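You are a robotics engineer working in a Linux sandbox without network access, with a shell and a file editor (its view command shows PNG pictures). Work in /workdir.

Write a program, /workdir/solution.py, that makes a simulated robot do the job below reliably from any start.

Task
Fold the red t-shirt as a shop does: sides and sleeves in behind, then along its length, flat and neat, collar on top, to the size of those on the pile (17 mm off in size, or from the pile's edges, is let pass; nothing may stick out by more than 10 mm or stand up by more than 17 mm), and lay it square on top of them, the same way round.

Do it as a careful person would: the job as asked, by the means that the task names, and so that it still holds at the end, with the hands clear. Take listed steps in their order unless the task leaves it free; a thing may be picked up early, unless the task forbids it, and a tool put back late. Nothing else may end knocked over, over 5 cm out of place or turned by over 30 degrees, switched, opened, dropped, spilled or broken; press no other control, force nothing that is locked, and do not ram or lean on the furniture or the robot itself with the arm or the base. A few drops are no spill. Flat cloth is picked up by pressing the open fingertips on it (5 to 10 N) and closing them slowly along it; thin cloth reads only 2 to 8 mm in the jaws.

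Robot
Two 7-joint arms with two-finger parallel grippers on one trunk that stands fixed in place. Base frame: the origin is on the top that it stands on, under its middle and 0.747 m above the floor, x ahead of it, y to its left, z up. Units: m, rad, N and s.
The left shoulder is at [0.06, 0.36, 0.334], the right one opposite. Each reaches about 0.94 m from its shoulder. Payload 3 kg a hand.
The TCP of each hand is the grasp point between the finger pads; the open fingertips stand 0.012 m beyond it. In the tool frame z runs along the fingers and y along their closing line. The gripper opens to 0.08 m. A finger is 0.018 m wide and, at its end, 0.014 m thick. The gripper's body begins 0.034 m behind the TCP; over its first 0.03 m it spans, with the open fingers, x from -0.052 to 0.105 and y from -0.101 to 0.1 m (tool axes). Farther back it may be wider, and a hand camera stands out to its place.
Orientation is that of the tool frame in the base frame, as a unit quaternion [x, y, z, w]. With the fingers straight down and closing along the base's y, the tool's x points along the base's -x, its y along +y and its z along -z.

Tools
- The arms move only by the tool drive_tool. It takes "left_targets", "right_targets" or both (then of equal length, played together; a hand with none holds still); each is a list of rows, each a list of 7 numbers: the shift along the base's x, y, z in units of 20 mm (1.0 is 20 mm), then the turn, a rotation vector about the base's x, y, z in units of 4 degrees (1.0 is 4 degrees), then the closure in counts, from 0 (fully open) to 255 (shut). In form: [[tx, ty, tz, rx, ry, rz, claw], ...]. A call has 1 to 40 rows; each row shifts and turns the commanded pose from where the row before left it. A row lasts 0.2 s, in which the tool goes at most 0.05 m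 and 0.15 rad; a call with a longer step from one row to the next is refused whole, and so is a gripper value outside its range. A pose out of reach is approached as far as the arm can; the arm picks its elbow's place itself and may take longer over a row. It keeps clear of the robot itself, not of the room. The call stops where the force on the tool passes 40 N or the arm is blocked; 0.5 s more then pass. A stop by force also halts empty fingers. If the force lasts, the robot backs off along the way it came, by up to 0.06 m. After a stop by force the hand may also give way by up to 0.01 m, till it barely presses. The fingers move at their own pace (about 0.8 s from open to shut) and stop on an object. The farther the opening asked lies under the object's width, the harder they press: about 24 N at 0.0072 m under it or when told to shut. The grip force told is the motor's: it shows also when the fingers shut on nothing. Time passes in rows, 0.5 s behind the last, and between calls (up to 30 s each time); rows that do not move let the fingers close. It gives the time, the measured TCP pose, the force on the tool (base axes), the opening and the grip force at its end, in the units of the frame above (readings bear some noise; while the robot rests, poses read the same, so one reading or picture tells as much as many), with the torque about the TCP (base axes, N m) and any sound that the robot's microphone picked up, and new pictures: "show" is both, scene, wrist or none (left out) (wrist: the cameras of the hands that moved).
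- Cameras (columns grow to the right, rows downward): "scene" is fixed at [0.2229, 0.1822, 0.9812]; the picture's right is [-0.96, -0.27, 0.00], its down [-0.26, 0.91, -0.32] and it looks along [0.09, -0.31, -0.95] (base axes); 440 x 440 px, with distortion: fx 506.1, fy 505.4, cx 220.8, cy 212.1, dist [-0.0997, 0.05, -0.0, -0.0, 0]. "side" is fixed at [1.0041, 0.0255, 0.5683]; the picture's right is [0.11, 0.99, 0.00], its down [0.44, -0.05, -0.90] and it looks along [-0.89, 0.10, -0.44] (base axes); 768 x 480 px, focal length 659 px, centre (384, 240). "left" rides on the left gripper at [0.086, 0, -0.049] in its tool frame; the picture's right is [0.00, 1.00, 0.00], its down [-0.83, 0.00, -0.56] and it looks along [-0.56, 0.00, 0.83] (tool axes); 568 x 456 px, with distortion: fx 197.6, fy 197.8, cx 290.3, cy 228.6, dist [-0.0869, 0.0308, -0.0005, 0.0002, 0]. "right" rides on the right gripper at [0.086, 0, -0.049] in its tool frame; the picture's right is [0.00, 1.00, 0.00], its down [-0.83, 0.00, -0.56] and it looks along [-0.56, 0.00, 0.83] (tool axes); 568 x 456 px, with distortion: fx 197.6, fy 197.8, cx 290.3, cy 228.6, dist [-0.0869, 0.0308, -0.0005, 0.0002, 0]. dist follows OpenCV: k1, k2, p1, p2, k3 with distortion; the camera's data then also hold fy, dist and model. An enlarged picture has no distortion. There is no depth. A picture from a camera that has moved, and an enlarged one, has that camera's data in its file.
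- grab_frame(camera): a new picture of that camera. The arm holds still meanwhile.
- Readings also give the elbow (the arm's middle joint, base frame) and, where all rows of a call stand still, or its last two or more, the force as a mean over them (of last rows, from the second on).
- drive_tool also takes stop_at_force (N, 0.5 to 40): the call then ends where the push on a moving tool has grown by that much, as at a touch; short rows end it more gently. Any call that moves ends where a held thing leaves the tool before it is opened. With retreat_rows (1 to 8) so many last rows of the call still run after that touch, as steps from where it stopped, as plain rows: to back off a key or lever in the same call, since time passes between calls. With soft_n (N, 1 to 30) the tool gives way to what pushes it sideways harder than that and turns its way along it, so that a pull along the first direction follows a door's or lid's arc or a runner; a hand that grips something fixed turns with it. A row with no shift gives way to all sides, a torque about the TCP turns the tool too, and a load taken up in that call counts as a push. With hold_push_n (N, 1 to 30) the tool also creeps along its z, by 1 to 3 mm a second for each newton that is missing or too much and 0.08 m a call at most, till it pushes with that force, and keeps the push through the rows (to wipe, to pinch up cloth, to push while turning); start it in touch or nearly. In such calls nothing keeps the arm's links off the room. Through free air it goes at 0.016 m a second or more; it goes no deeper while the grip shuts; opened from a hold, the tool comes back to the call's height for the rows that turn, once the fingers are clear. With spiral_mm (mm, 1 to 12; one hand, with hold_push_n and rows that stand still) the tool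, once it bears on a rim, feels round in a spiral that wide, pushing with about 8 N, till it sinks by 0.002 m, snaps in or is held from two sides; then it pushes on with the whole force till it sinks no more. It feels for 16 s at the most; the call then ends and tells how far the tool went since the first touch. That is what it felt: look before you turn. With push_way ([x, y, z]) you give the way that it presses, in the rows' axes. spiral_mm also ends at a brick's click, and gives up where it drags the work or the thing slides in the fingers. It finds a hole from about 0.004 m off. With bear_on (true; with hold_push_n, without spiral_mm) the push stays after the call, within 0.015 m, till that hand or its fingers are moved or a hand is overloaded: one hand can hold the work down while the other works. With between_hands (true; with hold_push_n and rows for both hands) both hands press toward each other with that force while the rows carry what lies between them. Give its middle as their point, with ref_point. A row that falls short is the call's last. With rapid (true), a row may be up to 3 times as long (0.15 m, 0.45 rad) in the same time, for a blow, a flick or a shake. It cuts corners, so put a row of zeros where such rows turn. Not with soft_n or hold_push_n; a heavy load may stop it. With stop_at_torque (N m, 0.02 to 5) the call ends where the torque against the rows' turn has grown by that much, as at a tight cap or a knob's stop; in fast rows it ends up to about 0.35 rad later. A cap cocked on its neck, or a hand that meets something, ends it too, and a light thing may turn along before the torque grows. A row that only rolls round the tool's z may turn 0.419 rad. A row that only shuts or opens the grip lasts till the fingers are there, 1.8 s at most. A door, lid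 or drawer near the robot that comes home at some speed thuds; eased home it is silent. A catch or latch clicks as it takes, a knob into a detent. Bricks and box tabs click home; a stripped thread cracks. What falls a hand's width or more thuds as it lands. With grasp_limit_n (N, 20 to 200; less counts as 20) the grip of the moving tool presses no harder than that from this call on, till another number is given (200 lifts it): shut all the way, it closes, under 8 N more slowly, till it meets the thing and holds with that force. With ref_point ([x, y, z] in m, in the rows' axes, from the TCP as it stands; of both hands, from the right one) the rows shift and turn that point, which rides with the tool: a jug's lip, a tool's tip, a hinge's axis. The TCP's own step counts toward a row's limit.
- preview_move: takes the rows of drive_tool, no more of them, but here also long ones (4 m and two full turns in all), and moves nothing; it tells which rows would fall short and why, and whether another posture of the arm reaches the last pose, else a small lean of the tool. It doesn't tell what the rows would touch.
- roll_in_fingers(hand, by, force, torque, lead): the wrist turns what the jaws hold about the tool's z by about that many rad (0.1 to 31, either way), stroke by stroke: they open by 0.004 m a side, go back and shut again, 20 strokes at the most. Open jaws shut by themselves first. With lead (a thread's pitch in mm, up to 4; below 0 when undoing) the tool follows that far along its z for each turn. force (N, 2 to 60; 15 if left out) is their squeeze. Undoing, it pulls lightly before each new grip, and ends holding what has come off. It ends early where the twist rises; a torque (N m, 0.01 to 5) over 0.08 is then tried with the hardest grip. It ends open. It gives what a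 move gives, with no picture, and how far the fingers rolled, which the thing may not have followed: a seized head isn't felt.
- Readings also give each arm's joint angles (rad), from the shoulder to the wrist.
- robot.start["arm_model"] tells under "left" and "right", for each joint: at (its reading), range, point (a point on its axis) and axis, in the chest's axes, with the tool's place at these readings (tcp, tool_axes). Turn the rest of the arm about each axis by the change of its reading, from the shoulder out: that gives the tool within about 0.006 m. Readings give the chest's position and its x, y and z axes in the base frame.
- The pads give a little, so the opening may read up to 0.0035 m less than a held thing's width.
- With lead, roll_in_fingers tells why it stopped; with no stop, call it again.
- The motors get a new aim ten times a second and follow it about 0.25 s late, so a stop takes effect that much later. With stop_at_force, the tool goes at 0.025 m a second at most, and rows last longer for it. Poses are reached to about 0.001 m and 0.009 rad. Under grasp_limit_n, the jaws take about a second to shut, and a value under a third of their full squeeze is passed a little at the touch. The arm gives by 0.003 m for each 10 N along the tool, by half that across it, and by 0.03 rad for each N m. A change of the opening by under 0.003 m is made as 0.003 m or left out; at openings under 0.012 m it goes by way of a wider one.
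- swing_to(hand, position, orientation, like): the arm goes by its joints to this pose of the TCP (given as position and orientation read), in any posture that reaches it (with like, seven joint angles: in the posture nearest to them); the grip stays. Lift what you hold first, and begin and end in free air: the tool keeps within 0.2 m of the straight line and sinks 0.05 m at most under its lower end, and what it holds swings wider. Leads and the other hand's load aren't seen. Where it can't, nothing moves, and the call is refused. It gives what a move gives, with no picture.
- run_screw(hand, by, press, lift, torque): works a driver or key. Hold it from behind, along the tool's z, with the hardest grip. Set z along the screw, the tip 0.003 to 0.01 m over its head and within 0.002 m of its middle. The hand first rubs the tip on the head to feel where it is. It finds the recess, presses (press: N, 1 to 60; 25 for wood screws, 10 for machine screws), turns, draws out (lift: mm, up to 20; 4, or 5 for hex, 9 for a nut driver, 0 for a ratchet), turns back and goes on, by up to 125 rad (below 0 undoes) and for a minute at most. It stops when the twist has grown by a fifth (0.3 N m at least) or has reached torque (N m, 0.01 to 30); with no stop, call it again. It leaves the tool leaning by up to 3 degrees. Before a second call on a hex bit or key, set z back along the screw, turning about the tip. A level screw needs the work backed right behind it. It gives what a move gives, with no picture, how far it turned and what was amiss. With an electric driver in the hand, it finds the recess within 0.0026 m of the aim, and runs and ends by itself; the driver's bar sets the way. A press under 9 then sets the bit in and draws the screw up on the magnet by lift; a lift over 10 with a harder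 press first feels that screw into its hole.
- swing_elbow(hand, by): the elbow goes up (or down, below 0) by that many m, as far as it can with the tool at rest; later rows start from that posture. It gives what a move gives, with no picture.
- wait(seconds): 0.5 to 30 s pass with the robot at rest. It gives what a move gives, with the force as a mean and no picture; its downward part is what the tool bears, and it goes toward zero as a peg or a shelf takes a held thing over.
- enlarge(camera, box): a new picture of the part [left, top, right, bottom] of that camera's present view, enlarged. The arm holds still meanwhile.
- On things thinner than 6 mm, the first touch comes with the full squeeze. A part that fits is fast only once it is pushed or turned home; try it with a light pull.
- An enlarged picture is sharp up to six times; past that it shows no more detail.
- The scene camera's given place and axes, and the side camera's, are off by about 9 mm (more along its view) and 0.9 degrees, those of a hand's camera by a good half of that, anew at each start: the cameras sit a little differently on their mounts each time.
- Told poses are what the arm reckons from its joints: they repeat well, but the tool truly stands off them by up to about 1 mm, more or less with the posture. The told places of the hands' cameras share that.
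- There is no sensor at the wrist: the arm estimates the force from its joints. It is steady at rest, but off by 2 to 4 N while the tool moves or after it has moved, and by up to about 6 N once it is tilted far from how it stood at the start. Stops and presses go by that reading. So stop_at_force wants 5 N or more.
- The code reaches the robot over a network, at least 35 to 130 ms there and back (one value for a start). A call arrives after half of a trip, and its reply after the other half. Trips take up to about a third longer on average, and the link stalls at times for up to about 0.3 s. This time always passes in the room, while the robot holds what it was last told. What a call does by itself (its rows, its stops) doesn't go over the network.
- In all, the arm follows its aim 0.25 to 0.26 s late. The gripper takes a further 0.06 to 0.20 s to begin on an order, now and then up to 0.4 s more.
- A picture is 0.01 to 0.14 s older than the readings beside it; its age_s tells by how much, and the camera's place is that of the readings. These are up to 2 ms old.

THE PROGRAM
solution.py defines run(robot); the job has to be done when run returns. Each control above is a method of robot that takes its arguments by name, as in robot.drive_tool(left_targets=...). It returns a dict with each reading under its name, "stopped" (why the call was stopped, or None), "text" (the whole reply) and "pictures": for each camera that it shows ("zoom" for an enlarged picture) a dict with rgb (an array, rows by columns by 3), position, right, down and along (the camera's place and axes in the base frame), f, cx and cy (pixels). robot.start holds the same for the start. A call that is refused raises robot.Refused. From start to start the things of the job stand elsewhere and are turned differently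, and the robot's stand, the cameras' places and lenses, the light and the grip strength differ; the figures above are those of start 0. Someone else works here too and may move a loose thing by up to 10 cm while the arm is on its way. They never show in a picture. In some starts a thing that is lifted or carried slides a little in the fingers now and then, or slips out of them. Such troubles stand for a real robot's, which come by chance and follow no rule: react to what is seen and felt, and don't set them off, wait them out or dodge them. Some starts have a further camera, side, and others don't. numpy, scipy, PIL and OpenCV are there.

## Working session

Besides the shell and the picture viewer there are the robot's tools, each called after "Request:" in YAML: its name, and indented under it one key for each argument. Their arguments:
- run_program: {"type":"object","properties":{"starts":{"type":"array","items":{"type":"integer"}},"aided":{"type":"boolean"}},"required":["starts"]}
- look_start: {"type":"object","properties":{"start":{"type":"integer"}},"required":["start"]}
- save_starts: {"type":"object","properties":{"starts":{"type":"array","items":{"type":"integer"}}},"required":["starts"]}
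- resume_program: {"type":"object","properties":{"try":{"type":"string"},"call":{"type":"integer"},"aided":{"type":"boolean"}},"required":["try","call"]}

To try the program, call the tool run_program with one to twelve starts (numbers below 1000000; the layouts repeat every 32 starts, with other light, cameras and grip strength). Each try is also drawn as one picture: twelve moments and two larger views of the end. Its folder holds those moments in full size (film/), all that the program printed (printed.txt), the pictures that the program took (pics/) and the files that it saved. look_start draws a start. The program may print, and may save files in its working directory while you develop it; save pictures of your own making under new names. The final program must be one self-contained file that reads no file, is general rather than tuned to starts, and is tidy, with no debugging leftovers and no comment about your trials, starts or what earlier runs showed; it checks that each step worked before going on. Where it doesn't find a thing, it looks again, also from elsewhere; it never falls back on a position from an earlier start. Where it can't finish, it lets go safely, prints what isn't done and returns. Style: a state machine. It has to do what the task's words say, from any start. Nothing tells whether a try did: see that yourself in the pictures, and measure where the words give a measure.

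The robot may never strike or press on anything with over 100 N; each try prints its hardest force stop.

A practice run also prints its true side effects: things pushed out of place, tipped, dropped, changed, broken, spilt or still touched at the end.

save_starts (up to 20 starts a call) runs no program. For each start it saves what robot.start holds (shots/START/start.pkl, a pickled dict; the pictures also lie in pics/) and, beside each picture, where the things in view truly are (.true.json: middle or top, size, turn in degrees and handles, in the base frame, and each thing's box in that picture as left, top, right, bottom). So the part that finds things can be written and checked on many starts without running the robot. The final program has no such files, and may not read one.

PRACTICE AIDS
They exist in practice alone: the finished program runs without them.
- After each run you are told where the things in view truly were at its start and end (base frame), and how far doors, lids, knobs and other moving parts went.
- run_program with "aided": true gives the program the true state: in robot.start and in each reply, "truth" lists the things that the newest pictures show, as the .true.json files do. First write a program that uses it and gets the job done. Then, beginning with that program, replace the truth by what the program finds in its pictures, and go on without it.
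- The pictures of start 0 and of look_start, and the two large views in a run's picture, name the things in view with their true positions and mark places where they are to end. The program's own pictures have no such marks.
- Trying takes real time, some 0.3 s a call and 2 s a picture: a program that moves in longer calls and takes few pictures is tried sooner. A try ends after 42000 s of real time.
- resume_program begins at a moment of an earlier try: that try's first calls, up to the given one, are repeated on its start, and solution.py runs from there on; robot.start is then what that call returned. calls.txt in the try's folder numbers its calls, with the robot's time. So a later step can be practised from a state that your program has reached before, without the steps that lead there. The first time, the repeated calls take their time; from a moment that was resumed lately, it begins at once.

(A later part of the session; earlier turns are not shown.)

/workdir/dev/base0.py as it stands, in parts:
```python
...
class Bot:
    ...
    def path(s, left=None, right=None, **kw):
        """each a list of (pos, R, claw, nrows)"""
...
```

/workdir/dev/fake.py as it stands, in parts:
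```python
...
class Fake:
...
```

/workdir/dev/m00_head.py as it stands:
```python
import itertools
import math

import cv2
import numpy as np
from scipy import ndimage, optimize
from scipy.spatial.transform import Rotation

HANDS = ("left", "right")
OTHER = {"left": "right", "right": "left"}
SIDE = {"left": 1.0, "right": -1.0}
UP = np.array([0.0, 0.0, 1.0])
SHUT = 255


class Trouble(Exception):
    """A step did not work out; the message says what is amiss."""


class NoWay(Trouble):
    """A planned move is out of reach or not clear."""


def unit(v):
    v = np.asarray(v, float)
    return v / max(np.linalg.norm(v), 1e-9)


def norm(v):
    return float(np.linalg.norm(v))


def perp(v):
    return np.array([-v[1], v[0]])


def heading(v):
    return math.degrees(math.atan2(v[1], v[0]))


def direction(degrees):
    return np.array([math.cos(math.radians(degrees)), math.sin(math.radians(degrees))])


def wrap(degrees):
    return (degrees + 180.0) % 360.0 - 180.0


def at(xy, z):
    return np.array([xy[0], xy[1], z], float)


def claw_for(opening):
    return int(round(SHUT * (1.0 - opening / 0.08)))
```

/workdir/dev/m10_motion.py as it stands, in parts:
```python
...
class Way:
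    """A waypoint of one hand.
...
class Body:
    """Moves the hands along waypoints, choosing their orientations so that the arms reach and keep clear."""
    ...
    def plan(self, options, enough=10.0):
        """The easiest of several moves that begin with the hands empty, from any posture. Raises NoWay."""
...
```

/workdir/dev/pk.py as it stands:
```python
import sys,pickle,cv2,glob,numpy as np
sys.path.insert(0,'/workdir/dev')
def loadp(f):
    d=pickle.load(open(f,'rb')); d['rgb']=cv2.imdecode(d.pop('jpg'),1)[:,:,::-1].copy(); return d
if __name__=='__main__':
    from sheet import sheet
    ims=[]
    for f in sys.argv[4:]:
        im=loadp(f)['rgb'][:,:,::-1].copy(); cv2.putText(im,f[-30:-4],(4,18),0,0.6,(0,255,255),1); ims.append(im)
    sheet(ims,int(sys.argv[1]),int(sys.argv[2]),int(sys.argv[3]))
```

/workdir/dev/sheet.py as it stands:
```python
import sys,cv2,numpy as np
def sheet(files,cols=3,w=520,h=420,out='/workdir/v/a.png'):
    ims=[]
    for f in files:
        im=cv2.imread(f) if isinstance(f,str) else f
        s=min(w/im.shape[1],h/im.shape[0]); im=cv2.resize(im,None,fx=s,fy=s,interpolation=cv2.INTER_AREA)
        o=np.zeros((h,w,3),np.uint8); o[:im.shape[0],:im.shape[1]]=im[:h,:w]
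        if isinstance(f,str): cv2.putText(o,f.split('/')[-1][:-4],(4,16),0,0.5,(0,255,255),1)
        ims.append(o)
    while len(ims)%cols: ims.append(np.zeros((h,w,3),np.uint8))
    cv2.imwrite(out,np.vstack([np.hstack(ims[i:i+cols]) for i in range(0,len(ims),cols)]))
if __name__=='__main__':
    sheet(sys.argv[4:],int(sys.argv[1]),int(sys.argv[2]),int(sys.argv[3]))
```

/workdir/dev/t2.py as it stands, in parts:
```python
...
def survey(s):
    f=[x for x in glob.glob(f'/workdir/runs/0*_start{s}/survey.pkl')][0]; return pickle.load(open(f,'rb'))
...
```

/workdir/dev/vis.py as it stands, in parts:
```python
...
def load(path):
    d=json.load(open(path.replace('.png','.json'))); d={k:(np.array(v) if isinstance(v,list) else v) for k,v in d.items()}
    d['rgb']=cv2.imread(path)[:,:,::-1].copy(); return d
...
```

```bash
cd /workdir; cat > dev/lay2.py <<'E'
import sys,pickle,glob,time; sys.path.insert(0,'/workdir/dev')
exec(open('/workdir/dev/m00_head.py').read()+open('/workdir/dev/m10_motion.py').read())
import fake
np.set_printoptions(precision=2,suppress=True,linewidth=170)
S=sys.modules[__name__]
T=pickle.load(open('/workdir/dev/truth0.pkl','rb')); E=pickle.load(open('/workdir/dev/edges.pkl','rb'))
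class Box:
    def __init__(s,c,ang,top): s.c=c; s.u=direction(ang); s.top=top
    def distance(s,p):
        d=p[...,:2]-s.c
        return np.maximum(np.maximum(abs(d@s.u)-0.12,abs(d@perp(s.u))-0.10),p[...,2]-s.top)
def pile(s):
    t=T[s]
    if 'folded blue t-shirt' not in t:
        f=glob.glob(f'/workdir/runs/0*_start{s}/survey.pkl')[0]; t={x['name']:x for x in pickle.load(open(f,'rb'))['truth']}
    b=t['folded blue t-shirt']; return np.array(b['centre'][:2]),b['yaw']-90,b['foot_top_z'][1]
def body(s):
    b=Body(fake.Fake(S,s)); c,ang,top=pile(s); b.table=top-0.062; b.pile=Box(c,ang,top)
    a,d=E[s]; n=direction(a)
    b.walls=[(n,d)] if d>0.58 else [(-n,0.78-d)]
    return b,c,ang,top
if __name__=='__main__':
  for s in map(int,sys.argv[1:]) if sys.argv[1:] else range(32):
    b,c,ang,top=body(s); u=direction(ang); v=perp(u); v=v*np.sign(v[1]); t0=time.time(); res=[]
    for off in (0,0.04,0.08,0.12,0.21):
        opts=[]
        for fl in ((1,-1),(1,1),(-1,-1),(-1,1)):
            w={}
            for h,f in zip(HANDS,fl):
                q=c+0.105*u+SIDE[h]*0.078*v; yaw=heading(-f*v); L=0.21-off
                w[h]=[Way(at(q-L*u,top+0.22),yaw,give=(20,40,40)),Way(at(q-0.5*L*u,top+0.12),yaw,give=(12,35,30)),Way(at(q,top+0.012),yaw,give=(6,30,15))]
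            opts.append(w)
        try:
            P=b.plan(opts,enough=15); res.append(f'{off}: {P.cost:.0f} opt{P.index} '+' '.join(str(np.array([[wrap(x.yaw-o.yaw),x.pitch,x.roll] for x,o in zip(P.ways[h],opts[P.index][h])])[[0,-1]].round().astype(int).tolist()) for h in HANDS)); break
        except NoWay as e: why=e
    print(s,c.round(2),res or why,round(time.time()-t0,1),flush=True)
E
python3 dev/lay2.py
```

```text
0 [0.28 0.5 ] ['0.04: 22 opt1 [[19, -14, -6], [0, -17, 7]] [[-18, 14, 18], [0, 16, 2]]'] 1.7
1 [0.22 0.57] not enough reach for the right arm near [0.31 0.48 0.28] 3.0
2 [0.4  0.42] ['0: 2 opt0 [[2, -40, 5], [0, -14, 1]] [[-2, -16, -9], [0, -9, 1]]'] 0.1
3 [0.33 0.4 ] ['0: 14 opt0 [[-2, -26, -15], [-1, -4, -5]] [[-1, 9, -33], [-2, -14, -15]]'] 0.1
4 [ 0.34 -0.42] ['0: 5 opt0 [[6, -13, 16], [0, 5, 23]] [[-2, -14, 15], [0, -31, -1]]'] 0.1Traceback (most recent call last):
  File "/workdir/dev/lay2.py", line 24, in <module>
    b,c,ang,top=body(s); u=direction(ang); v=perp(u); v=v*np.sign(v[1]); t0=time.time(); res=[]
                ~~~~^^^
  File "/workdir/dev/lay2.py", line 18, in body
    b=Body(fake.Fake(S,s)); c,ang,top=pile(s); b.table=top-0.062; b.pile=Box(c,ang,top)
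                                      ~~~~^^^
  File "/workdir/dev/lay2.py", line 16, in pile
    b=t['folded blue t-shirt']; return np.array(b['centre'][:2]),b['yaw']-90,b['foot_top_z'][1]
      ~^^^^^^^^^^^^^^^^^^^^^^^
KeyError: 'folded blue t-shirt'
```

```bash
cd /workdir; python3 - <<'E'
import pickle,glob
for s in (5,18,29):
    for f in glob.glob(f'runs/0*_start{s}/*'): 
        print(f)
    f=glob.glob(f'runs/0*_start{s}/survey.pkl')[0]; d=pickle.load(open(f,'rb')); print(list(d), list(d['pictures']), [ (x['name'],x['centre'],x.get('yaw')) for x in d.get('truth',[])])
E
cat runs/008_start5/printed.txt; cat runs/008_start5/notes.txt
```

```text
runs/008_start5/calls.txt
runs/008_start5/solution.py
runs/008_start5/survey.pkl
runs/008_start5/printed.txt
runs/008_start5/film.png
['stopped', 'text', 't', 'left_position', 'left_orientation', 'left_ft_force', 'left_ft_torque', 'left_opening', 'left_gripper_force', 'left_joint angles', 'left_elbow', 'right_position', 'right_orientation', 'right_ft_force', 'right_ft_torque', 'right_opening', 'right_gripper_force', 'right_joint angles', 'right_elbow', "left joints allow a turn about the tool's z of", "right joints allow a turn about the tool's z of", 'chest position', 'chest axes', 'truth', 'pictures'] ['scene', 'right', 'left'] [('red t-shirt', [0.187, 0.141, 0.017], None)]
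runs/008_start18/calls.txt
runs/008_start18/solution.py
runs/008_start18/survey.pkl
runs/008_start18/printed.txt
runs/008_start18/film.png
['stopped', 'text', 't', 'left_position', 'left_orientation', 'left_ft_force', 'left_ft_torque', 'left_opening', 'left_gripper_force', 'left_joint angles', 'left_elbow', 'right_position', 'right_orientation', 'right_ft_force', 'right_ft_torque', 'right_opening', 'right_gripper_force', 'right_joint angles', 'right_elbow', "left joints allow a turn about the tool's z of", "right joints allow a turn about the tool's z of", 'chest position', 'chest axes', 'truth', 'pictures'] ['scene', 'right', 'left'] [('red t-shirt', [0.136, 0.124, 0.015], None)]
runs/011_start29/calls.txt
runs/011_start29/solution.py
runs/011_start29/survey.pkl
runs/011_start29/printed.txt
runs/011_start29/film.png
['stopped', 'text', 't', 'left_position', 'left_orientation', 'left_ft_force', 'left_ft_torque', 'left_opening', 'left_gripper_force', 'left_joint angles', 'left_elbow', 'right_position', 'right_orientation', 'right_ft_force', 'right_ft_torque', 'right_opening', 'right_gripper_force', 'right_joint angles', 'right_elbow', "left joints allow a turn about the tool's z of", "right joints allow a turn about the tool's z of", 'chest position', 'chest axes', 'truth', 'pictures'] ['scene', 'right', 'left'] [('red t-shirt', [0.219, 0.08, 0.021], None)]
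wall 1799034682.0705416
[-0.0089, 0.3269, 0.6509] [-0.0031, -0.392, 0.6529] None 1799034685.7584975cat: runs/008_start5/notes.txt: No such file or directory
```

```bash
cd /workdir; python3 - <<'E'
import pickle,glob,sys,cv2
sys.path.insert(0,'dev')
from sheet import sheet
ims=[]
for s in (5,18,29):
    f=glob.glob(f'runs/0*_start{s}/survey.pkl')[0]; d=pickle.load(open(f,'rb'))
    for c in ('right','left','scene'): ims.append(d['pictures'][c]['rgb'][:,:,::-1].copy())
sheet(ims,3,450,360)
E
```

```text
(no output)
```

View /workdir/v/a.png

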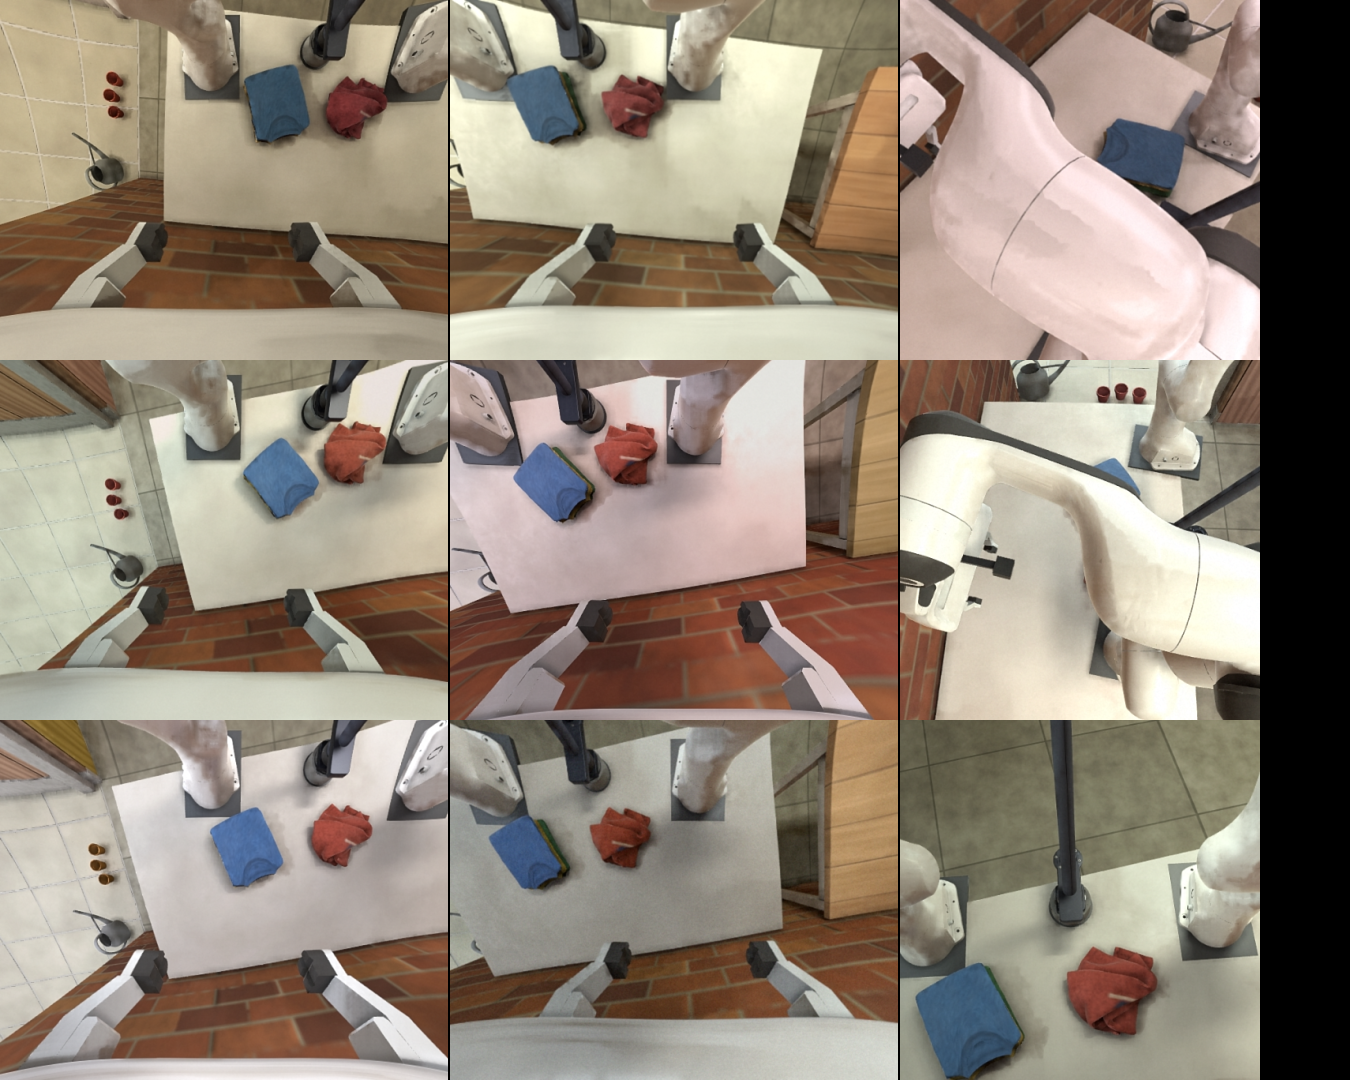

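```bash
cd /workdir; for r in 012 013 014 015; do echo "== $r"; sed -n '/^def rep/,$p' runs/${r}_start0/solution.py | tail -n +6 | cut -c1-260; done; for s in 0 9 23 24 25 31; do tail -2 runs/009_start$s/notes.txt; done
```

```text
== 012
FOOT={h:np.array([0.06,SIDE[h]*0.36]) for h in HANDS}
def nat(h,p,yaw=None,a=None):
    d=np.asarray(p[:2])-FOOT[h]; r=norm(d)
    if yaw is None: yaw=heading(d)
    if a is None: a=float(np.interp(r,[0.17,0.22,0.32,0.45],[35,28,15,0]))
    return tool(yaw,a*direction(yaw))
class X:
    def __init__(s,robot,zt):
        s.r=Spy(robot); s.b=Body(s.r); s.zt=zt
    def tip(s,p,z,rot):
        "TCP place for fingertips at p,z"
        return at(p,z)-0.012*rot[:,2]
    def hover(s,spec,op=0.04,z=0.03,via=0.12):
        s.b.move({h:[Way(s.tip(p,s.zt+via,R),R,claw_for(op)),Way(s.tip(p,s.zt+z,R))] for h,(p,R) in spec.items()})
    def touch(s,h,depth=0.04):
        b=s.b; b.move({h:[Way(b.aim[h].pos-depth*UP,speed=0.025)]},stop_at_force=6)
    def shut(s,hands,lift=0.02,**k):
        b=s.b; b.move({h:[Way(b.pos(h)-0.001*UP,claw=SHUT),Way(rows=2),Way(b.pos(h)+lift*UP,rows=2)] for h in hands},**k)
    def pinch(s,spec,op=0.04,lift=0.02,**k):
        s.hover(spec,op)
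        for h in spec: s.touch(h)
        rep(s.b,'touch'); s.shut(spec,lift,show='wrist'); rep(s.b,'shut')
    def let(s,hands,op=0.04,up=0.1):
        b=s.b; b.move({h:[Way(claw=claw_for(op)),Way(b.pos(h)+up*UP)] for h in hands})
    def zoom(s,h,c,half=0.28,z=0):
        pic=Picture(s.r.grab_frame(camera=h)['pictures'][h])
        px=pic.project(np.array([[c[0]+i*half,c[1]+j*half,z] for i in(-1,1) for j in(-1,1)]))
        lo=np.clip(px.min(0),0,pic.size); hi=np.clip(px.max(0),0,pic.size)
        s.r.enlarge(camera=h,box=[int(lo[0]),int(lo[1]),int(hi[0]),int(hi[1])])
    def side(s): s.r.grab_frame(camera='side')
    def look(s,c=(0.33,0),half=0.25,tag='look',hands=HANDS):
        s.b.move({h:[Way([0.40,SIDE[h]*0.2,0.40],tool(0,(28,0)))] for h in HANDS})
        for h in hands: s.zoom(h,c,half)
        s.side(); return rep(s.b,tag)
def run(robot):
    try: go(robot)
    except Trouble as e: note('TROUBLE',e); print(e)
def go(robot):
    x=X(robot,-0.009); b=x.b; zt=x.zt
    b.move({h:[Way(at(p,0.06),nat(h,p,-SIDE[h]*30,33),speed=0.15)] for h,p in (('left',(0.21,0.216)),('right',(0.21,-0.216)))},show='scene'); T=rep(b,'drag')
    b.move({'right':[Way(claw=claw_for(0.04)),Way([0.3,-0.2,0.2],tool(0,(20,0)))]},show='wrist'); T=rep(b,'let')
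    oc=np.array(T['own_corners']); p=oc[0,:2]+[-0.011,-0.011]
    x.pinch({'right':(p,tool(-45))})
    D=0.315
    def ends(c,z,a,ang=0):
        "hands for the cloth leaving the table at line x=c, rising at angle a; z is the hem hand's run"
        u=np.array([math.cos(math.radians(a)),0,math.sin(math.radians(a))])
        return {'left':np.array([c,0.154,zt+0.012])+u*(z+0.07),'right':np.array([c,-0.154,zt+0.012])+u*z}
    R={'left':tool(-90+90),'right':tool(-45-30)}
    R={'left':tool(-60,(0,0)),'right':tool(-75)}
    e=ends(0.36,0.42,90)
    b.move({'left':[Way([0.28,0.2,0.3],tool(-40,(20,-10)),rows=7),Way(e['left'],tool(-60),rows=7),Way(rows=3)],'right':[Way([0.46,0.0,0.25],tool(-60),rows=7),Way(e['right'],tool(-75),rows=7),Way(rows=3)]},show='both'); rep(b,'hang'); x.side()
    F=0.49
    seq=[ends(0.34,0.30,90),ends(F,0.045,15)]
    b.move({h:[Way(seq[0][h],rows=4),Way(seq[1][h],rows=12)] for h in HANDS},show='both'); rep(b,'laid'); x.side()
    b.move({h:[Way(ends(F,0.045,a)[h],rows=1) for a in range(30,171,14)] for h in HANDS},show='both'); rep(b,'folded'); x.side()
    x.let(HANDS); x.look((0.36,0))
== 013
FOOT={h:np.array([0.06,SIDE[h]*0.36]) for h in HANDS}
def nat(h,p,yaw=None,a=None):
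    d=np.asarray(p[:2])-FOOT[h]; r=norm(d)
    if yaw is None: yaw=heading(d)
    if a is None: a=float(np.interp(r,[0.17,0.22,0.32,0.45],[35,28,15,0]))
    return tool(yaw,a*direction(yaw))
class X:
    def __init__(s,robot,zt):
        s.r=Spy(robot); s.b=Body(s.r); s.zt=zt
    def tip(s,p,z,rot):
        "TCP place for fingertips at p,z"
        return at(p,z)-0.012*rot[:,2]
    def hover(s,spec,op=0.04,z=0.03,via=0.12):
        s.b.move({h:[Way(s.tip(p,s.zt+via,R),R,claw_for(op)),Way(s.tip(p,s.zt+z,R))] for h,(p,R) in spec.items()})
    def touch(s,h,depth=0.04):
        b=s.b; b.move({h:[Way(b.aim[h].pos-depth*UP,speed=0.025)]},stop_at_force=6)
    def shut(s,hands,lift=0.02,**k):
        b=s.b; b.move({h:[Way(b.pos(h)-0.001*UP,claw=SHUT),Way(rows=2),Way(b.pos(h)+lift*UP,rows=2)] for h in hands},**k)
    def pinch(s,spec,op=0.04,lift=0.02,**k):
        s.hover(spec,op)
        for h in spec: s.touch(h)
        rep(s.b,'touch'); s.shut(spec,lift,show='wrist'); rep(s.b,'shut')
    def let(s,hands,op=0.04,up=0.1):
        b=s.b; b.move({h:[Way(claw=claw_for(op)),Way(b.pos(h)+up*UP)] for h in hands})
    def zoom(s,h,c,half=0.28,z=0):
        pic=Picture(s.r.grab_frame(camera=h)['pictures'][h])
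        px=pic.project(np.array([[c[0]+i*half,c[1]+j*half,z] for i in(-1,1) for j in(-1,1)]))
        lo=np.clip(px.min(0),0,pic.size); hi=np.clip(px.max(0),0,pic.size)
        s.r.enlarge(camera=h,box=[int(lo[0]),int(lo[1]),int(hi[0]),int(hi[1])])
    def side(s): s.r.grab_frame(camera='side')
    def look(s,c=(0.33,0),half=0.25,tag='look',hands=HANDS):
        s.b.move({h:[Way([0.40,SIDE[h]*0.2,0.40],tool(0,(28,0)))] for h in HANDS})
        for h in hands: s.zoom(h,c,half)
        s.side(); return rep(s.b,tag)
def run(robot):
    try: go(robot)
    except Trouble as e: note('TROUBLE',e); print(e)
def go(robot):
    x=X(robot,-0.009); b=x.b; zt=x.zt
    T=x.r.T
    b.move({'left':[Way([0.21,0.22,0.05],nat("left",(0.21,0.22),-60,30))]})
    oc=np.array(T['own_corners']); p=oc[0,:2]+[-0.011,-0.011]
    x.pinch({'right':(p,tool(-45))})
    D=0.315
    def ends(c,z,a,ang=0):
        "hands for the cloth leaving the table at line x=c, rising at angle a; z is the hem hand's run"
        u=np.array([math.cos(math.radians(a)),0,math.sin(math.radians(a))])
        return {'left':np.array([c,0.154,zt+0.012])+u*(z+0.07),'right':np.array([c,-0.154,zt+0.012])+u*z}
    R={'left':tool(-90+90),'right':tool(-45-30)}
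    R={'left':tool(-60,(0,0)),'right':tool(-75)}
    e=ends(0.36,0.42,90)
    b.move({'left':[Way([0.28,0.2,0.3],tool(-40,(20,-10)),rows=7),Way(e['left'],tool(-60),rows=7),Way(rows=3)],'right':[Way([0.46,0.0,0.25],tool(-60),rows=7),Way(e['right'],tool(-75),rows=7),Way(rows=3)]},show='both'); rep(b,'hang'); x.side()
    F=0.49
    seq=[ends(0.34,0.30,90),ends(F,0.045,15)]
    b.move({h:[Way(seq[0][h],rows=4),Way(seq[1][h],rows=12)] for h in HANDS},show='both'); rep(b,'laid'); x.side()
    b.move({h:[Way(ends(F,0.045,a)[h],rows=1) for a in range(30,171,14)] for h in HANDS},show='both'); rep(b,'folded'); x.side()
    x.let(HANDS); x.look((0.36,0))
== 014
class X:
    def __init__(s,robot,zt):
        s.r=Spy(robot); s.b=Body(s.r); s.zt=s.b.table=zt
    def touch(s,h,depth=0.04):
        b=s.b; b.move({h:[Way(b.now[h].pose[:3]-depth*UP,speed=0.025)]},stop_at_force=6)
    def shut(s,hands,lift=0.02,**k):
        b=s.b; b.move({h:[Way(b.tip(h)-0.001*UP,claw=SHUT),Way(rows=2),Way(b.tip(h)+lift*UP,rows=2)] for h in hands},**k)
    def pinch(s,spec,then=None,op=0.04,lift=0.02,z=None,give=LEVEL,enough=8):
        "spec: hand -> (place, closing heading); then: ways afterwards. Returns those, settled."
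        b=s.b; opts=[]; z=s.zt if z is None else z
        import itertools
        def yaws(h):
            p,c=spec[h]; rad=heading(np.asarray(p)-b.arms[h].foot); y=[rad+wrap(c+k-rad) for k in(90,-90)]
            return sorted(y,key=lambda v:abs(v-rad))
        for ys in itertools.product(*[yaws(h) for h in spec]):
            w={h:[Way(at(spec[h][0],z+0.11),y,10,give=give,claw=claw_for(op)),Way(at(spec[h][0],z+0.02)),Way(at(spec[h][0],z))] for h,y in zip(spec,ys)}
            for h in then or {}: w[h]=w.get(h,[Way()]*3)+then[h]
            opts.append(w)
        t=time.time(); i,c,w=b.choose(opts,enough=enough); note('plan',i,c,time.time()-t,*[np.array([[v.yaw,v.pitch,v.roll] for v in (w[h][0],w[h][-1])]).round() for h in w])
        b.move({h:w[h][:2] for h in spec})
        for h in spec: s.touch(h)
        rep(b,'touch'); s.shut(spec,lift,show='wrist'); rep(b,'shut')
        return {h:v[3:] for h,v in w.items()}
    def let(s,hands,op=0.04,up=0.1):
        b=s.b; b.move({h:[Way(claw=claw_for(op)),Way(b.tip(h)+up*UP)] for h in hands})
    def zoom(s,h,c,half=0.28,z=0):
        pic=Picture(s.r.grab_frame(camera=h)['pictures'][h])
        px=pic.project(np.array([[c[0]+i*half,c[1]+j*half,z] for i in(-1,1) for j in(-1,1)]))
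        lo=np.clip(px.min(0),0,pic.size); hi=np.clip(px.max(0),0,pic.size)
        s.r.enlarge(camera=h,box=[int(lo[0]),int(lo[1]),int(hi[0]),int(hi[1])])
    def side(s): s.r.grab_frame(camera='side')
    def look(s,c=(0.33,0),half=0.25,tag='look',hands=HANDS):
        s.b.move({h:[Way([0.42,SIDE[h]*0.2,0.36],0,28,give=(10,5,10))] for h in HANDS})
        for h in hands: s.zoom(h,c,half)
        s.side(); return rep(s.b,tag)
def part(w,a,b=None): return {h:v[a:b] for h,v in w.items()}
def run(robot):
    try: go(robot)
    except Trouble as e: note('TROUBLE',e); print(e)
def go(robot):
    x=X(robot,-0.004); b=x.b; zt=x.zt
    def ends(c,z,a):
        u=np.array([math.cos(math.radians(a)),0,math.sin(math.radians(a))])
        return {'left':np.array([c,0.154,zt])+u*(z+0.07),'right':np.array([c,-0.154,zt])+u*z}
    F=0.49; w={}
    for h in HANDS:
        w[h]=[Way({'left':[0.25,0.2,0.26],'right':[0.46,-0.02,0.23]}[h],give=FREE,spin=-10,rows=6),Way(ends(0.36,0.42,90)[h],give=FREE,spin=-20,rows=7),Way(rows=3),
              Way(ends(0.32,0.32,90)[h],give=FREE,rows=4),Way(ends(F,0.045,15)[h],give=FREE,rows=12)]+[Way(ends(F,0.045,a)[h]) for a in range(30,171,14)]
    t=time.time(); c,w=b.arrange(w); note('plan',c,time.time()-t,*[np.array([[v.yaw,v.pitch,v.roll] for v in w[h][:5]]).round() for h in w])
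    b.move(part(w,0,3),show='both'); rep(b,'hang'); x.side()
    b.move(part(w,3,5),show='both'); rep(b,'laid'); x.side()
    b.move(part(w,5),show='both'); rep(b,'folded'); x.side()
    x.let(HANDS); x.look((0.36,0))
== 015
class X:
    def __init__(s,robot,zt):
        s.r=Spy(robot); s.b=Body(s.r); s.zt=s.b.table=zt
    def touch(s,h,depth=0.04):
        b=s.b; b.move({h:[Way(b.now[h].pose[:3]-depth*UP,speed=0.025)]},stop_at_force=6)
    def shut(s,hands,lift=0.02,**k):
        b=s.b; b.move({h:[Way(b.tip(h)-0.001*UP,claw=SHUT),Way(rows=2),Way(b.tip(h)+lift*UP,rows=2)] for h in hands},**k)
    def pinch(s,spec,then=None,op=0.04,lift=0.02,z=None,give=LEVEL,enough=8):
        "spec: hand -> (place, closing heading); then: ways afterwards. Returns those, settled."
        b=s.b; opts=[]; z=s.zt if z is None else z
        import itertools
        def yaws(h):
            p,c=spec[h]; rad=heading(np.asarray(p)-b.arms[h].foot); y=[rad+wrap(c+k-rad) for k in(90,-90)]
            return sorted(y,key=lambda v:abs(v-rad))
        for ys in itertools.product(*[yaws(h) for h in spec]):
            w={h:[Way(at(spec[h][0],z+0.11),y,10,give=give,claw=claw_for(op)),Way(at(spec[h][0],z+0.02)),Way(at(spec[h][0],z))] for h,y in zip(spec,ys)}
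            for h in then or {}: w[h]=w.get(h,[Way()]*3)+then[h]
            opts.append(w)
        t=time.time(); i,c,w=b.choose(opts,enough=enough); note('plan',i,c,time.time()-t,*[np.array([[v.yaw,v.pitch,v.roll] for v in (w[h][0],w[h][-1])]).round() for h in w])
        b.move({h:w[h][:2] for h in spec})
        for h in spec: s.touch(h)
        rep(b,'touch'); s.shut(spec,lift,show='wrist'); rep(b,'shut')
        return {h:v[3:] for h,v in w.items()}
    def let(s,hands,op=0.04,up=0.1):
        b=s.b; b.move({h:[Way(claw=claw_for(op)),Way(b.tip(h)+up*UP)] for h in hands})
    def zoom(s,h,c,half=0.28,z=0):
        pic=Picture(s.r.grab_frame(camera=h)['pictures'][h])
        px=pic.project(np.array([[c[0]+i*half,c[1]+j*half,z] for i in(-1,1) for j in(-1,1)]))
        lo=np.clip(px.min(0),0,pic.size); hi=np.clip(px.max(0),0,pic.size)
        s.r.enlarge(camera=h,box=[int(lo[0]),int(lo[1]),int(hi[0]),int(hi[1])])
    def side(s): s.r.grab_frame(camera='side')
    def look(s,c=(0.33,0),half=0.25,tag='look',hands=HANDS):
        s.b.move({h:[Way([0.42,SIDE[h]*0.2,0.36],0,28,give=(10,5,10))] for h in HANDS})
        for h in hands: s.zoom(h,c,half)
        s.side(); return rep(s.b,tag)
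def part(w,a,b=None): return {h:v[a:b] for h,v in w.items()}
def run(robot):
    try: go(robot)
    except Trouble as e: note('TROUBLE',e); print(e)
def go(robot):
    x=X(robot,-0.004); b=x.b; zt=x.zt
    b.move({'left':[Way(claw=claw_for(0.04)),Way([0.3,0.2,0.15],0,20,give=FREE)]},show='wrist')
    oc=np.array(x.r.T['own_corners'])
    spec={'left':(oc[0,:2]+[-0.011,-0.011],-45),'right':(oc[1,:2]+[-0.011,0.011],45)}
    D=0.125
    w=x.pinch(spec,{h:[Way([0.42,SIDE[h]*D,0.25],give=FREE),Way([0.5,SIDE[h]*D,0.47],give=FREE)] for h in HANDS})
    b.move(w)
    for D in (0.13,0.135,0.14,0.145):
        b.move({h:[Way([0.5,SIDE[h]*D,0.47]),Way(rows=2)] for h in HANDS},show='scene'); rep(b,'str')
        if b.last['right_ft_force'][1]-b.last['left_ft_force'][1]>12: break
    x.side(); D-=0.005
    b.move({h:[Way([0.54,SIDE[h]*D,0.45],rows=3),Way([0.22,SIDE[h]*D,0.14],give=FREE,rows=10),Way([0.10,SIDE[h]*D,0.01],give=FREE,rows=6)] for h in HANDS},show='scene'); rep(b,'laid')
    x.let(HANDS); x.look((0.31,0))
#18 laid t 44.0 w 643 | l [0.329, 0.217, 0.09] F[2.5, 0.3, 0.9] o0.0035 | r [0.329, -0.216, 0.09] F[-0.7, -0.2, 0.2] o0.0039
      [[0.552, 0.152, -0.084], [0.554, -0.149, -0.079], [0.316, -0.215, 0.094], [0.308, 0.217, 0.083]] [0.324, -0.001, 0.001] 0.54 0.099
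#31 view t 71.1 w 918 | l [0.359, -0.001, 0.402] F[-0.3, 0.1, -1.7] o0.0801 | r [0.449, -0.302, 0.349] F[-1.0, -0.1, -0.3] o0.0796
      [[0.161, 0.139, 0.008], [0.157, -0.133, 0.019], [0.465, -0.265, -0.02], [0.509, 0.112, -0.024]] [0.478, -0.053, -0.105] 0.73 0.025
#31 view t 70.6 w 878 | l [0.358, -0.001, 0.402] F[0.4, 0.0, -0.8] o0.0798 | r [0.45, -0.3, 0.35] F[0.7, 1.3, 0.1] o0.0801
      [[0.158, 0.137, 0.014], [0.195, -0.09, 0.016], [0.484, -0.181, -0.012], [0.51, 0.121, 0.011]] [0.498, -0.03, -0.076] 0.73 0.039
tip 3
TROUBLE the arms would meet
#18 laid t 44.5 w 638 | l [0.329, 0.218, 0.09] F[0.3, 0.0, -0.7] o0.0031 | r [0.328, -0.22, 0.089] F[1.2, 0.0, -2.0] o0.0041
      [[0.544, 0.145, -0.114], [0.563, -0.159, -0.108], [0.312, -0.218, 0.09], [0.314, 0.217, 0.084]] [0.291, -0.01, -0.004] 0.62 0.092
      [[0.426, -0.053, -0.004], [0.317, -0.18, 0.087], [0.519, 0.012, -0.086], [0.299, 0.205, -0.005]] [0.425, 0.188, -0.004] 0.5 0.094
TROUBLE the arms would meet
```

```bash
cd /workdir; ls runs/012_start0; python3 dev/pk.py 4 400 280 runs/009_start*/p019_side.pkl runs/012_start0/p*side.pkl runs/012_start0/p*zoom.pkl
```

```text
calls.txt
film.png
log.pkl
notes.txt
p001_scene.pkl
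p002_right.pkl
printed.txt
solution.pyTraceback (most recent call last):
  File "/workdir/dev/pk.py", line 9, in <module>
    im=loadp(f)['rgb'][:,:,::-1].copy(); cv2.putText(im,f[-30:-4],(4,18),0,0.6,(0,255,255),1); ims.append(im)
       ~~~~~^^^
  File "/workdir/dev/pk.py", line 4, in loadp
    d=pickle.load(open(f,'rb')); d['rgb']=cv2.imdecode(d.pop('jpg'),1)[:,:,::-1].copy(); return d
                  ~~~~^^^^^^^^
FileNotFoundError: [Errno 2] No such file or directory: 'runs/012_start0/p*side.pkl'
```

View /workdir/v/a.png

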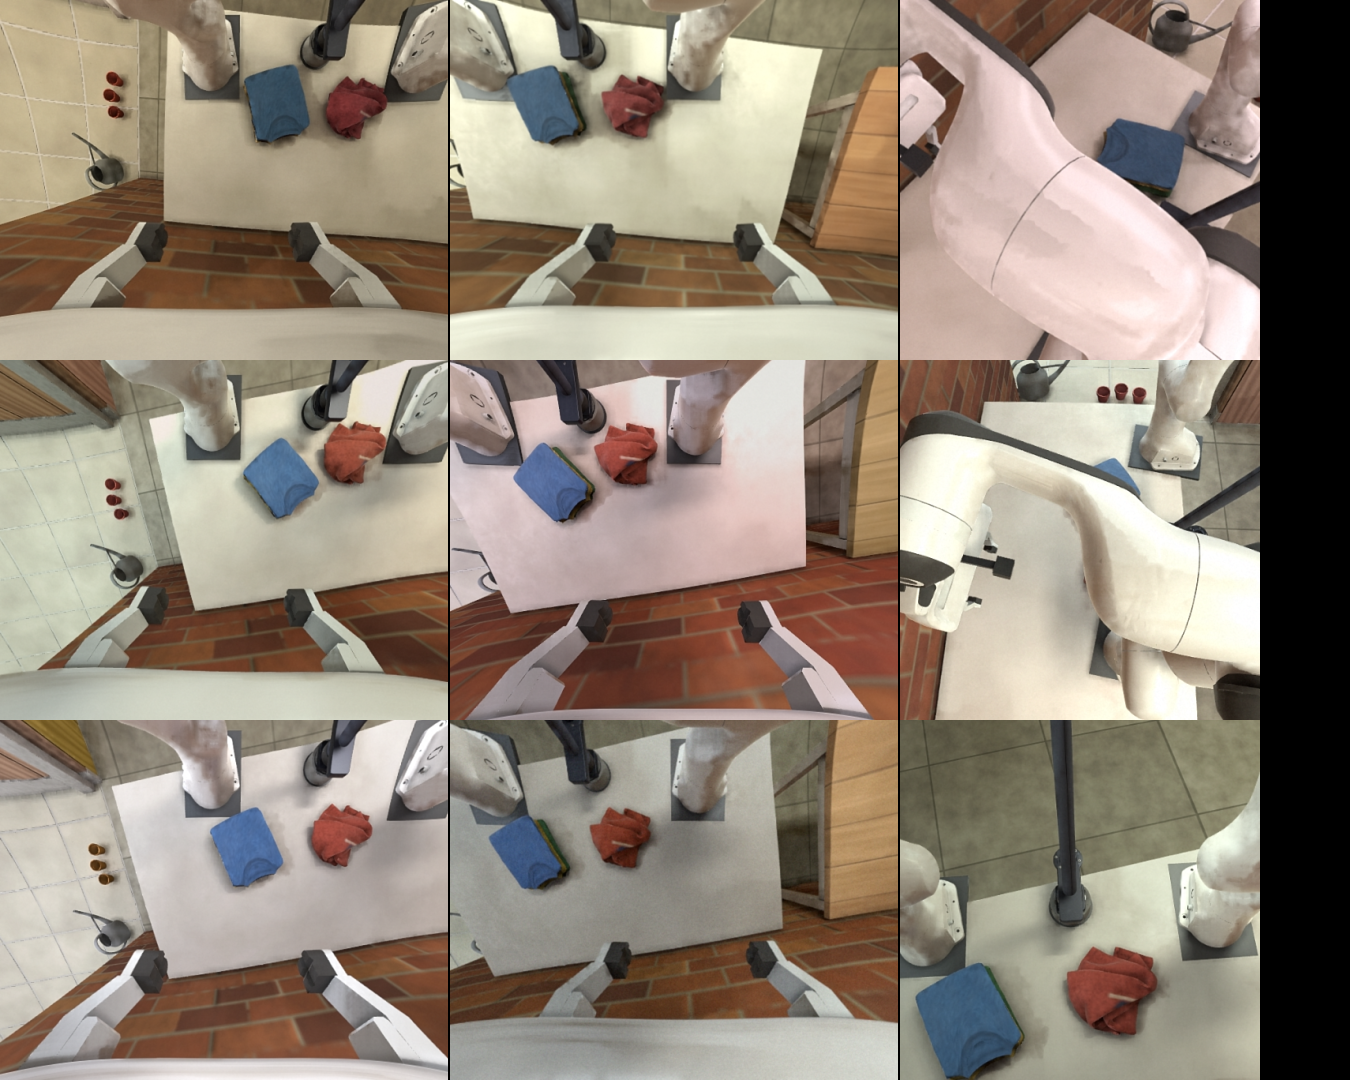

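```bash
cd /workdir; sed -n '/^def go/,$p' runs/009_start0/solution.py | cut -c1-240 | head -40; python3 dev/pk.py 4 400 270 runs/009_start{0,23,24,31}/p012_zoom.pkl runs/009_start{0,23,24,31}/p017_side.pkl runs/009_start{0,23,24,31}/p019_side.pkl
```

```text
def go(robot,b):
    T=robot.T; c=np.array(T['centre']); zt=min(p[2] for p in T['own_corners'])-0.002
    X=0.37
    def pinch(h,p,yaw,op=0.05,other=None):
        w={h:[Way(at(p,zt+0.12),tool(yaw),claw_for(op)),Way(at(p,zt+0.03))]}
        b.move(w)
        b.move({h:[Way(at(p,zt),speed=0.025)]},stop_at_force=6,show='wrist'); rep(b,'touch')
        q=b.pos(h)
        b.move({h:[Way(q-0.001*UP,claw=SHUT),Way(rows=2),Way(q+0.05*UP,rows=2)]},show='wrist'); rep(b,'shut')
    def view(h,p,z=0.33):
        b.move({h:[Way(at(p,z),tool(0,(30,0)))]},show='both'); robot.enlarge(camera=h,box=[110,70,470,360]); return rep(b,'view')
    b.move({'left':[Way([0.42,0.35,0.33],tool(0))],'right':[Way(at(c,0.16),tool(0),claw_for(0.06)),Way(at(c,zt+0.05))]})
    b.move({'right':[Way(claw=SHUT),Way(rows=1),Way(at(c,0.2)),Way([X,0.1,0.36]),Way([X,0.08,0.28]),Way([X+0.04,-0.24,0.12])]})
    T=view('left',[X,0.1])
    oc=np.array(T['own_corners']); i=np.argmax(oc[:,1]); p=oc[i,:2]; p=p+0.015*unit(b.pos('right')[:2]-p); note('tip',i)
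    pinch('left',p,-90,0.04)
    b.move({'right':[Way(claw=0),Way([0.42,-0.45,0.3],tool(0))]})
    b.move({'left':[Way([X,0,0.3],tool(-30)),Way([X,-0.2,0.58],tool(-30,(-15,30))),Way(rows=1)]},show='both'); rep(b,'hang')
    b.move({'left':[Way([X,-0.2,0.48]),Way([X+0.04,0.25,0.1],tool(-30))]})
    T=view('right',[X,-0.15])
    oc=np.array(T['own_corners']); j=np.argmin(oc[:,1]); p=oc[j,:2]; L=norm(oc[j]-b.pos('left')); p=p+0.015*unit(b.pos('left')[:2]-p); note('tip',j,L)
    pinch('right',p,90,0.04)
    D=norm(b.pos('left')-b.pos('right'))
    b.move({h:[Way([0.45,SIDE[h]*D/2,0.42],tool(0),rows=12),Way(rows=2)] for h in HANDS},show='both'); rep(b,'diag'); robot.grab_frame(camera='side')
    b.move({h:[Way([0.55,SIDE[h]*D/2,0.3],rows=4),Way([0.36,SIDE[h]*D/2,0.1],tool(0,(20,0)),rows=6),Way([0.33,SIDE[h]*D/2,0.09],rows=2)] for h in HANDS},show='both'); rep(b,'laid')
    robot.grab_frame(camera='side')
    if i>=2 and j<2: free,keep,k='left','right',1-j
    elif j>=2 and i<2: free,keep,k='right','left',1-i
    else: return
    b.move({free:[Way(claw=0),Way(b.pos(free)+[0.05,0,0.15])]})
    T=view(free,[0.40,SIDE[free]*0.06],0.38)
    oc=np.array(T['own_corners']); p=oc[k,:2]; d=unit(np.array(T['centre'])[:2]-p); p=p+0.015*d
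    pinch(free,p,0,0.04)
    b.move({h:[Way([0.45,SIDE[h]*0.125,0.55],tool(-SIDE[h]*60),rows=14),Way(rows=2)] for h in HANDS},show='both'); rep(b,'hem'); robot.grab_frame(camera='side')
    b.move({h:[Way([0.58,SIDE[h]*0.125,0.42],rows=4),Way([0.22,SIDE[h]*0.125,0.08],tool(-SIDE[h]*60,(30,0)),rows=12),Way([0.19,SIDE[h]*0.125,0.04],rows=3)] for h in HANDS},show='both'); rep(b,'laid')
    b.move({h:[Way(claw=0),Way(b.pos(h)+[0.05,0,0.1]),Way([0.45,SIDE[h]*0.3,0.35],tool(0))] for h in HANDS})
    view('left',[0.36,0.0],0.4); robot.grab_frame(camera='side')Traceback (most recent call last):
  File "/workdir/dev/pk.py", line 9, in <module>
    im=loadp(f)['rgb'][:,:,::-1].copy(); cv2.putText(im,f[-30:-4],(4,18),0,0.6,(0,255,255),1); ims.append(im)
       ~~~~~^^^
  File "/workdir/dev/pk.py", line 4, in loadp
    d=pickle.load(open(f,'rb')); d['rgb']=cv2.imdecode(d.pop('jpg'),1)[:,:,::-1].copy(); return d
                  ~~~~^^^^^^^^
FileNotFoundError: [Errno 2] No such file or directory: 'runs/009_start24/p012_zoom.pkl'
```

View /workdir/v/a.png

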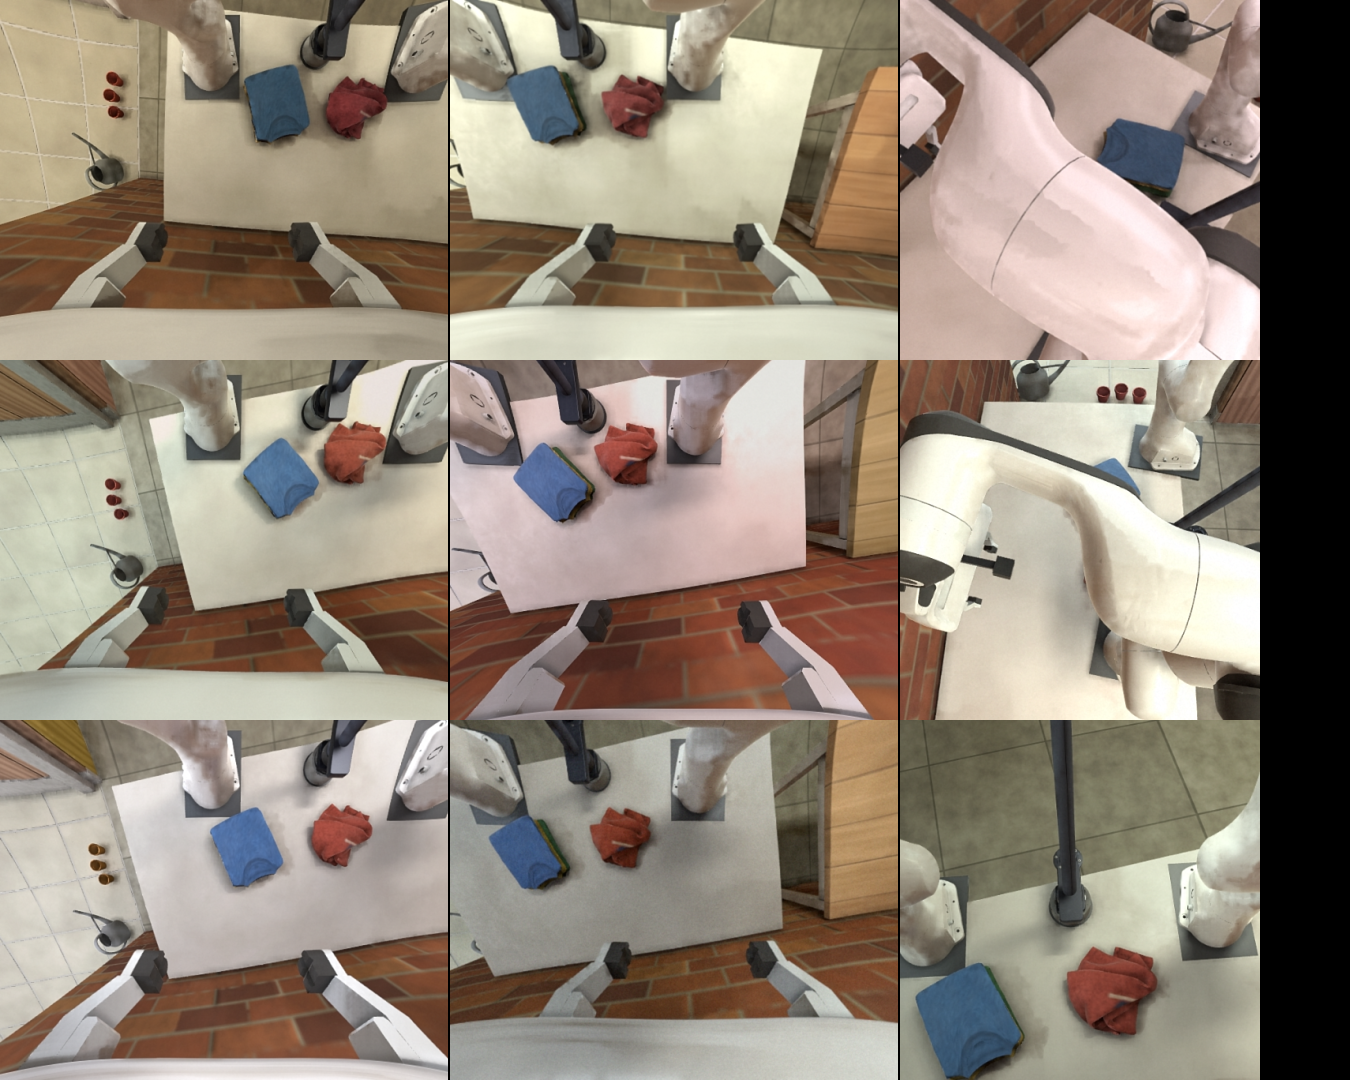

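```bash
cd /workdir; sed -i 's/for f in sys.argv\[4:\]:/import os\n    if os.path.exists("\/workdir\/v\/a.png"): os.remove("\/workdir\/v\/a.png")\n    for f in filter(os.path.exists,sys.argv[4:]):/' dev/pk.py; python3 dev/pk.py 4 400 270 runs/009_start{0,9,23,25}/p012_zoom.pkl runs/009_start{0,9,23,25}/p017_side.pkl runs/009_start{0,9,23,25}/p019_side.pkl
```

```text
(no output)
```

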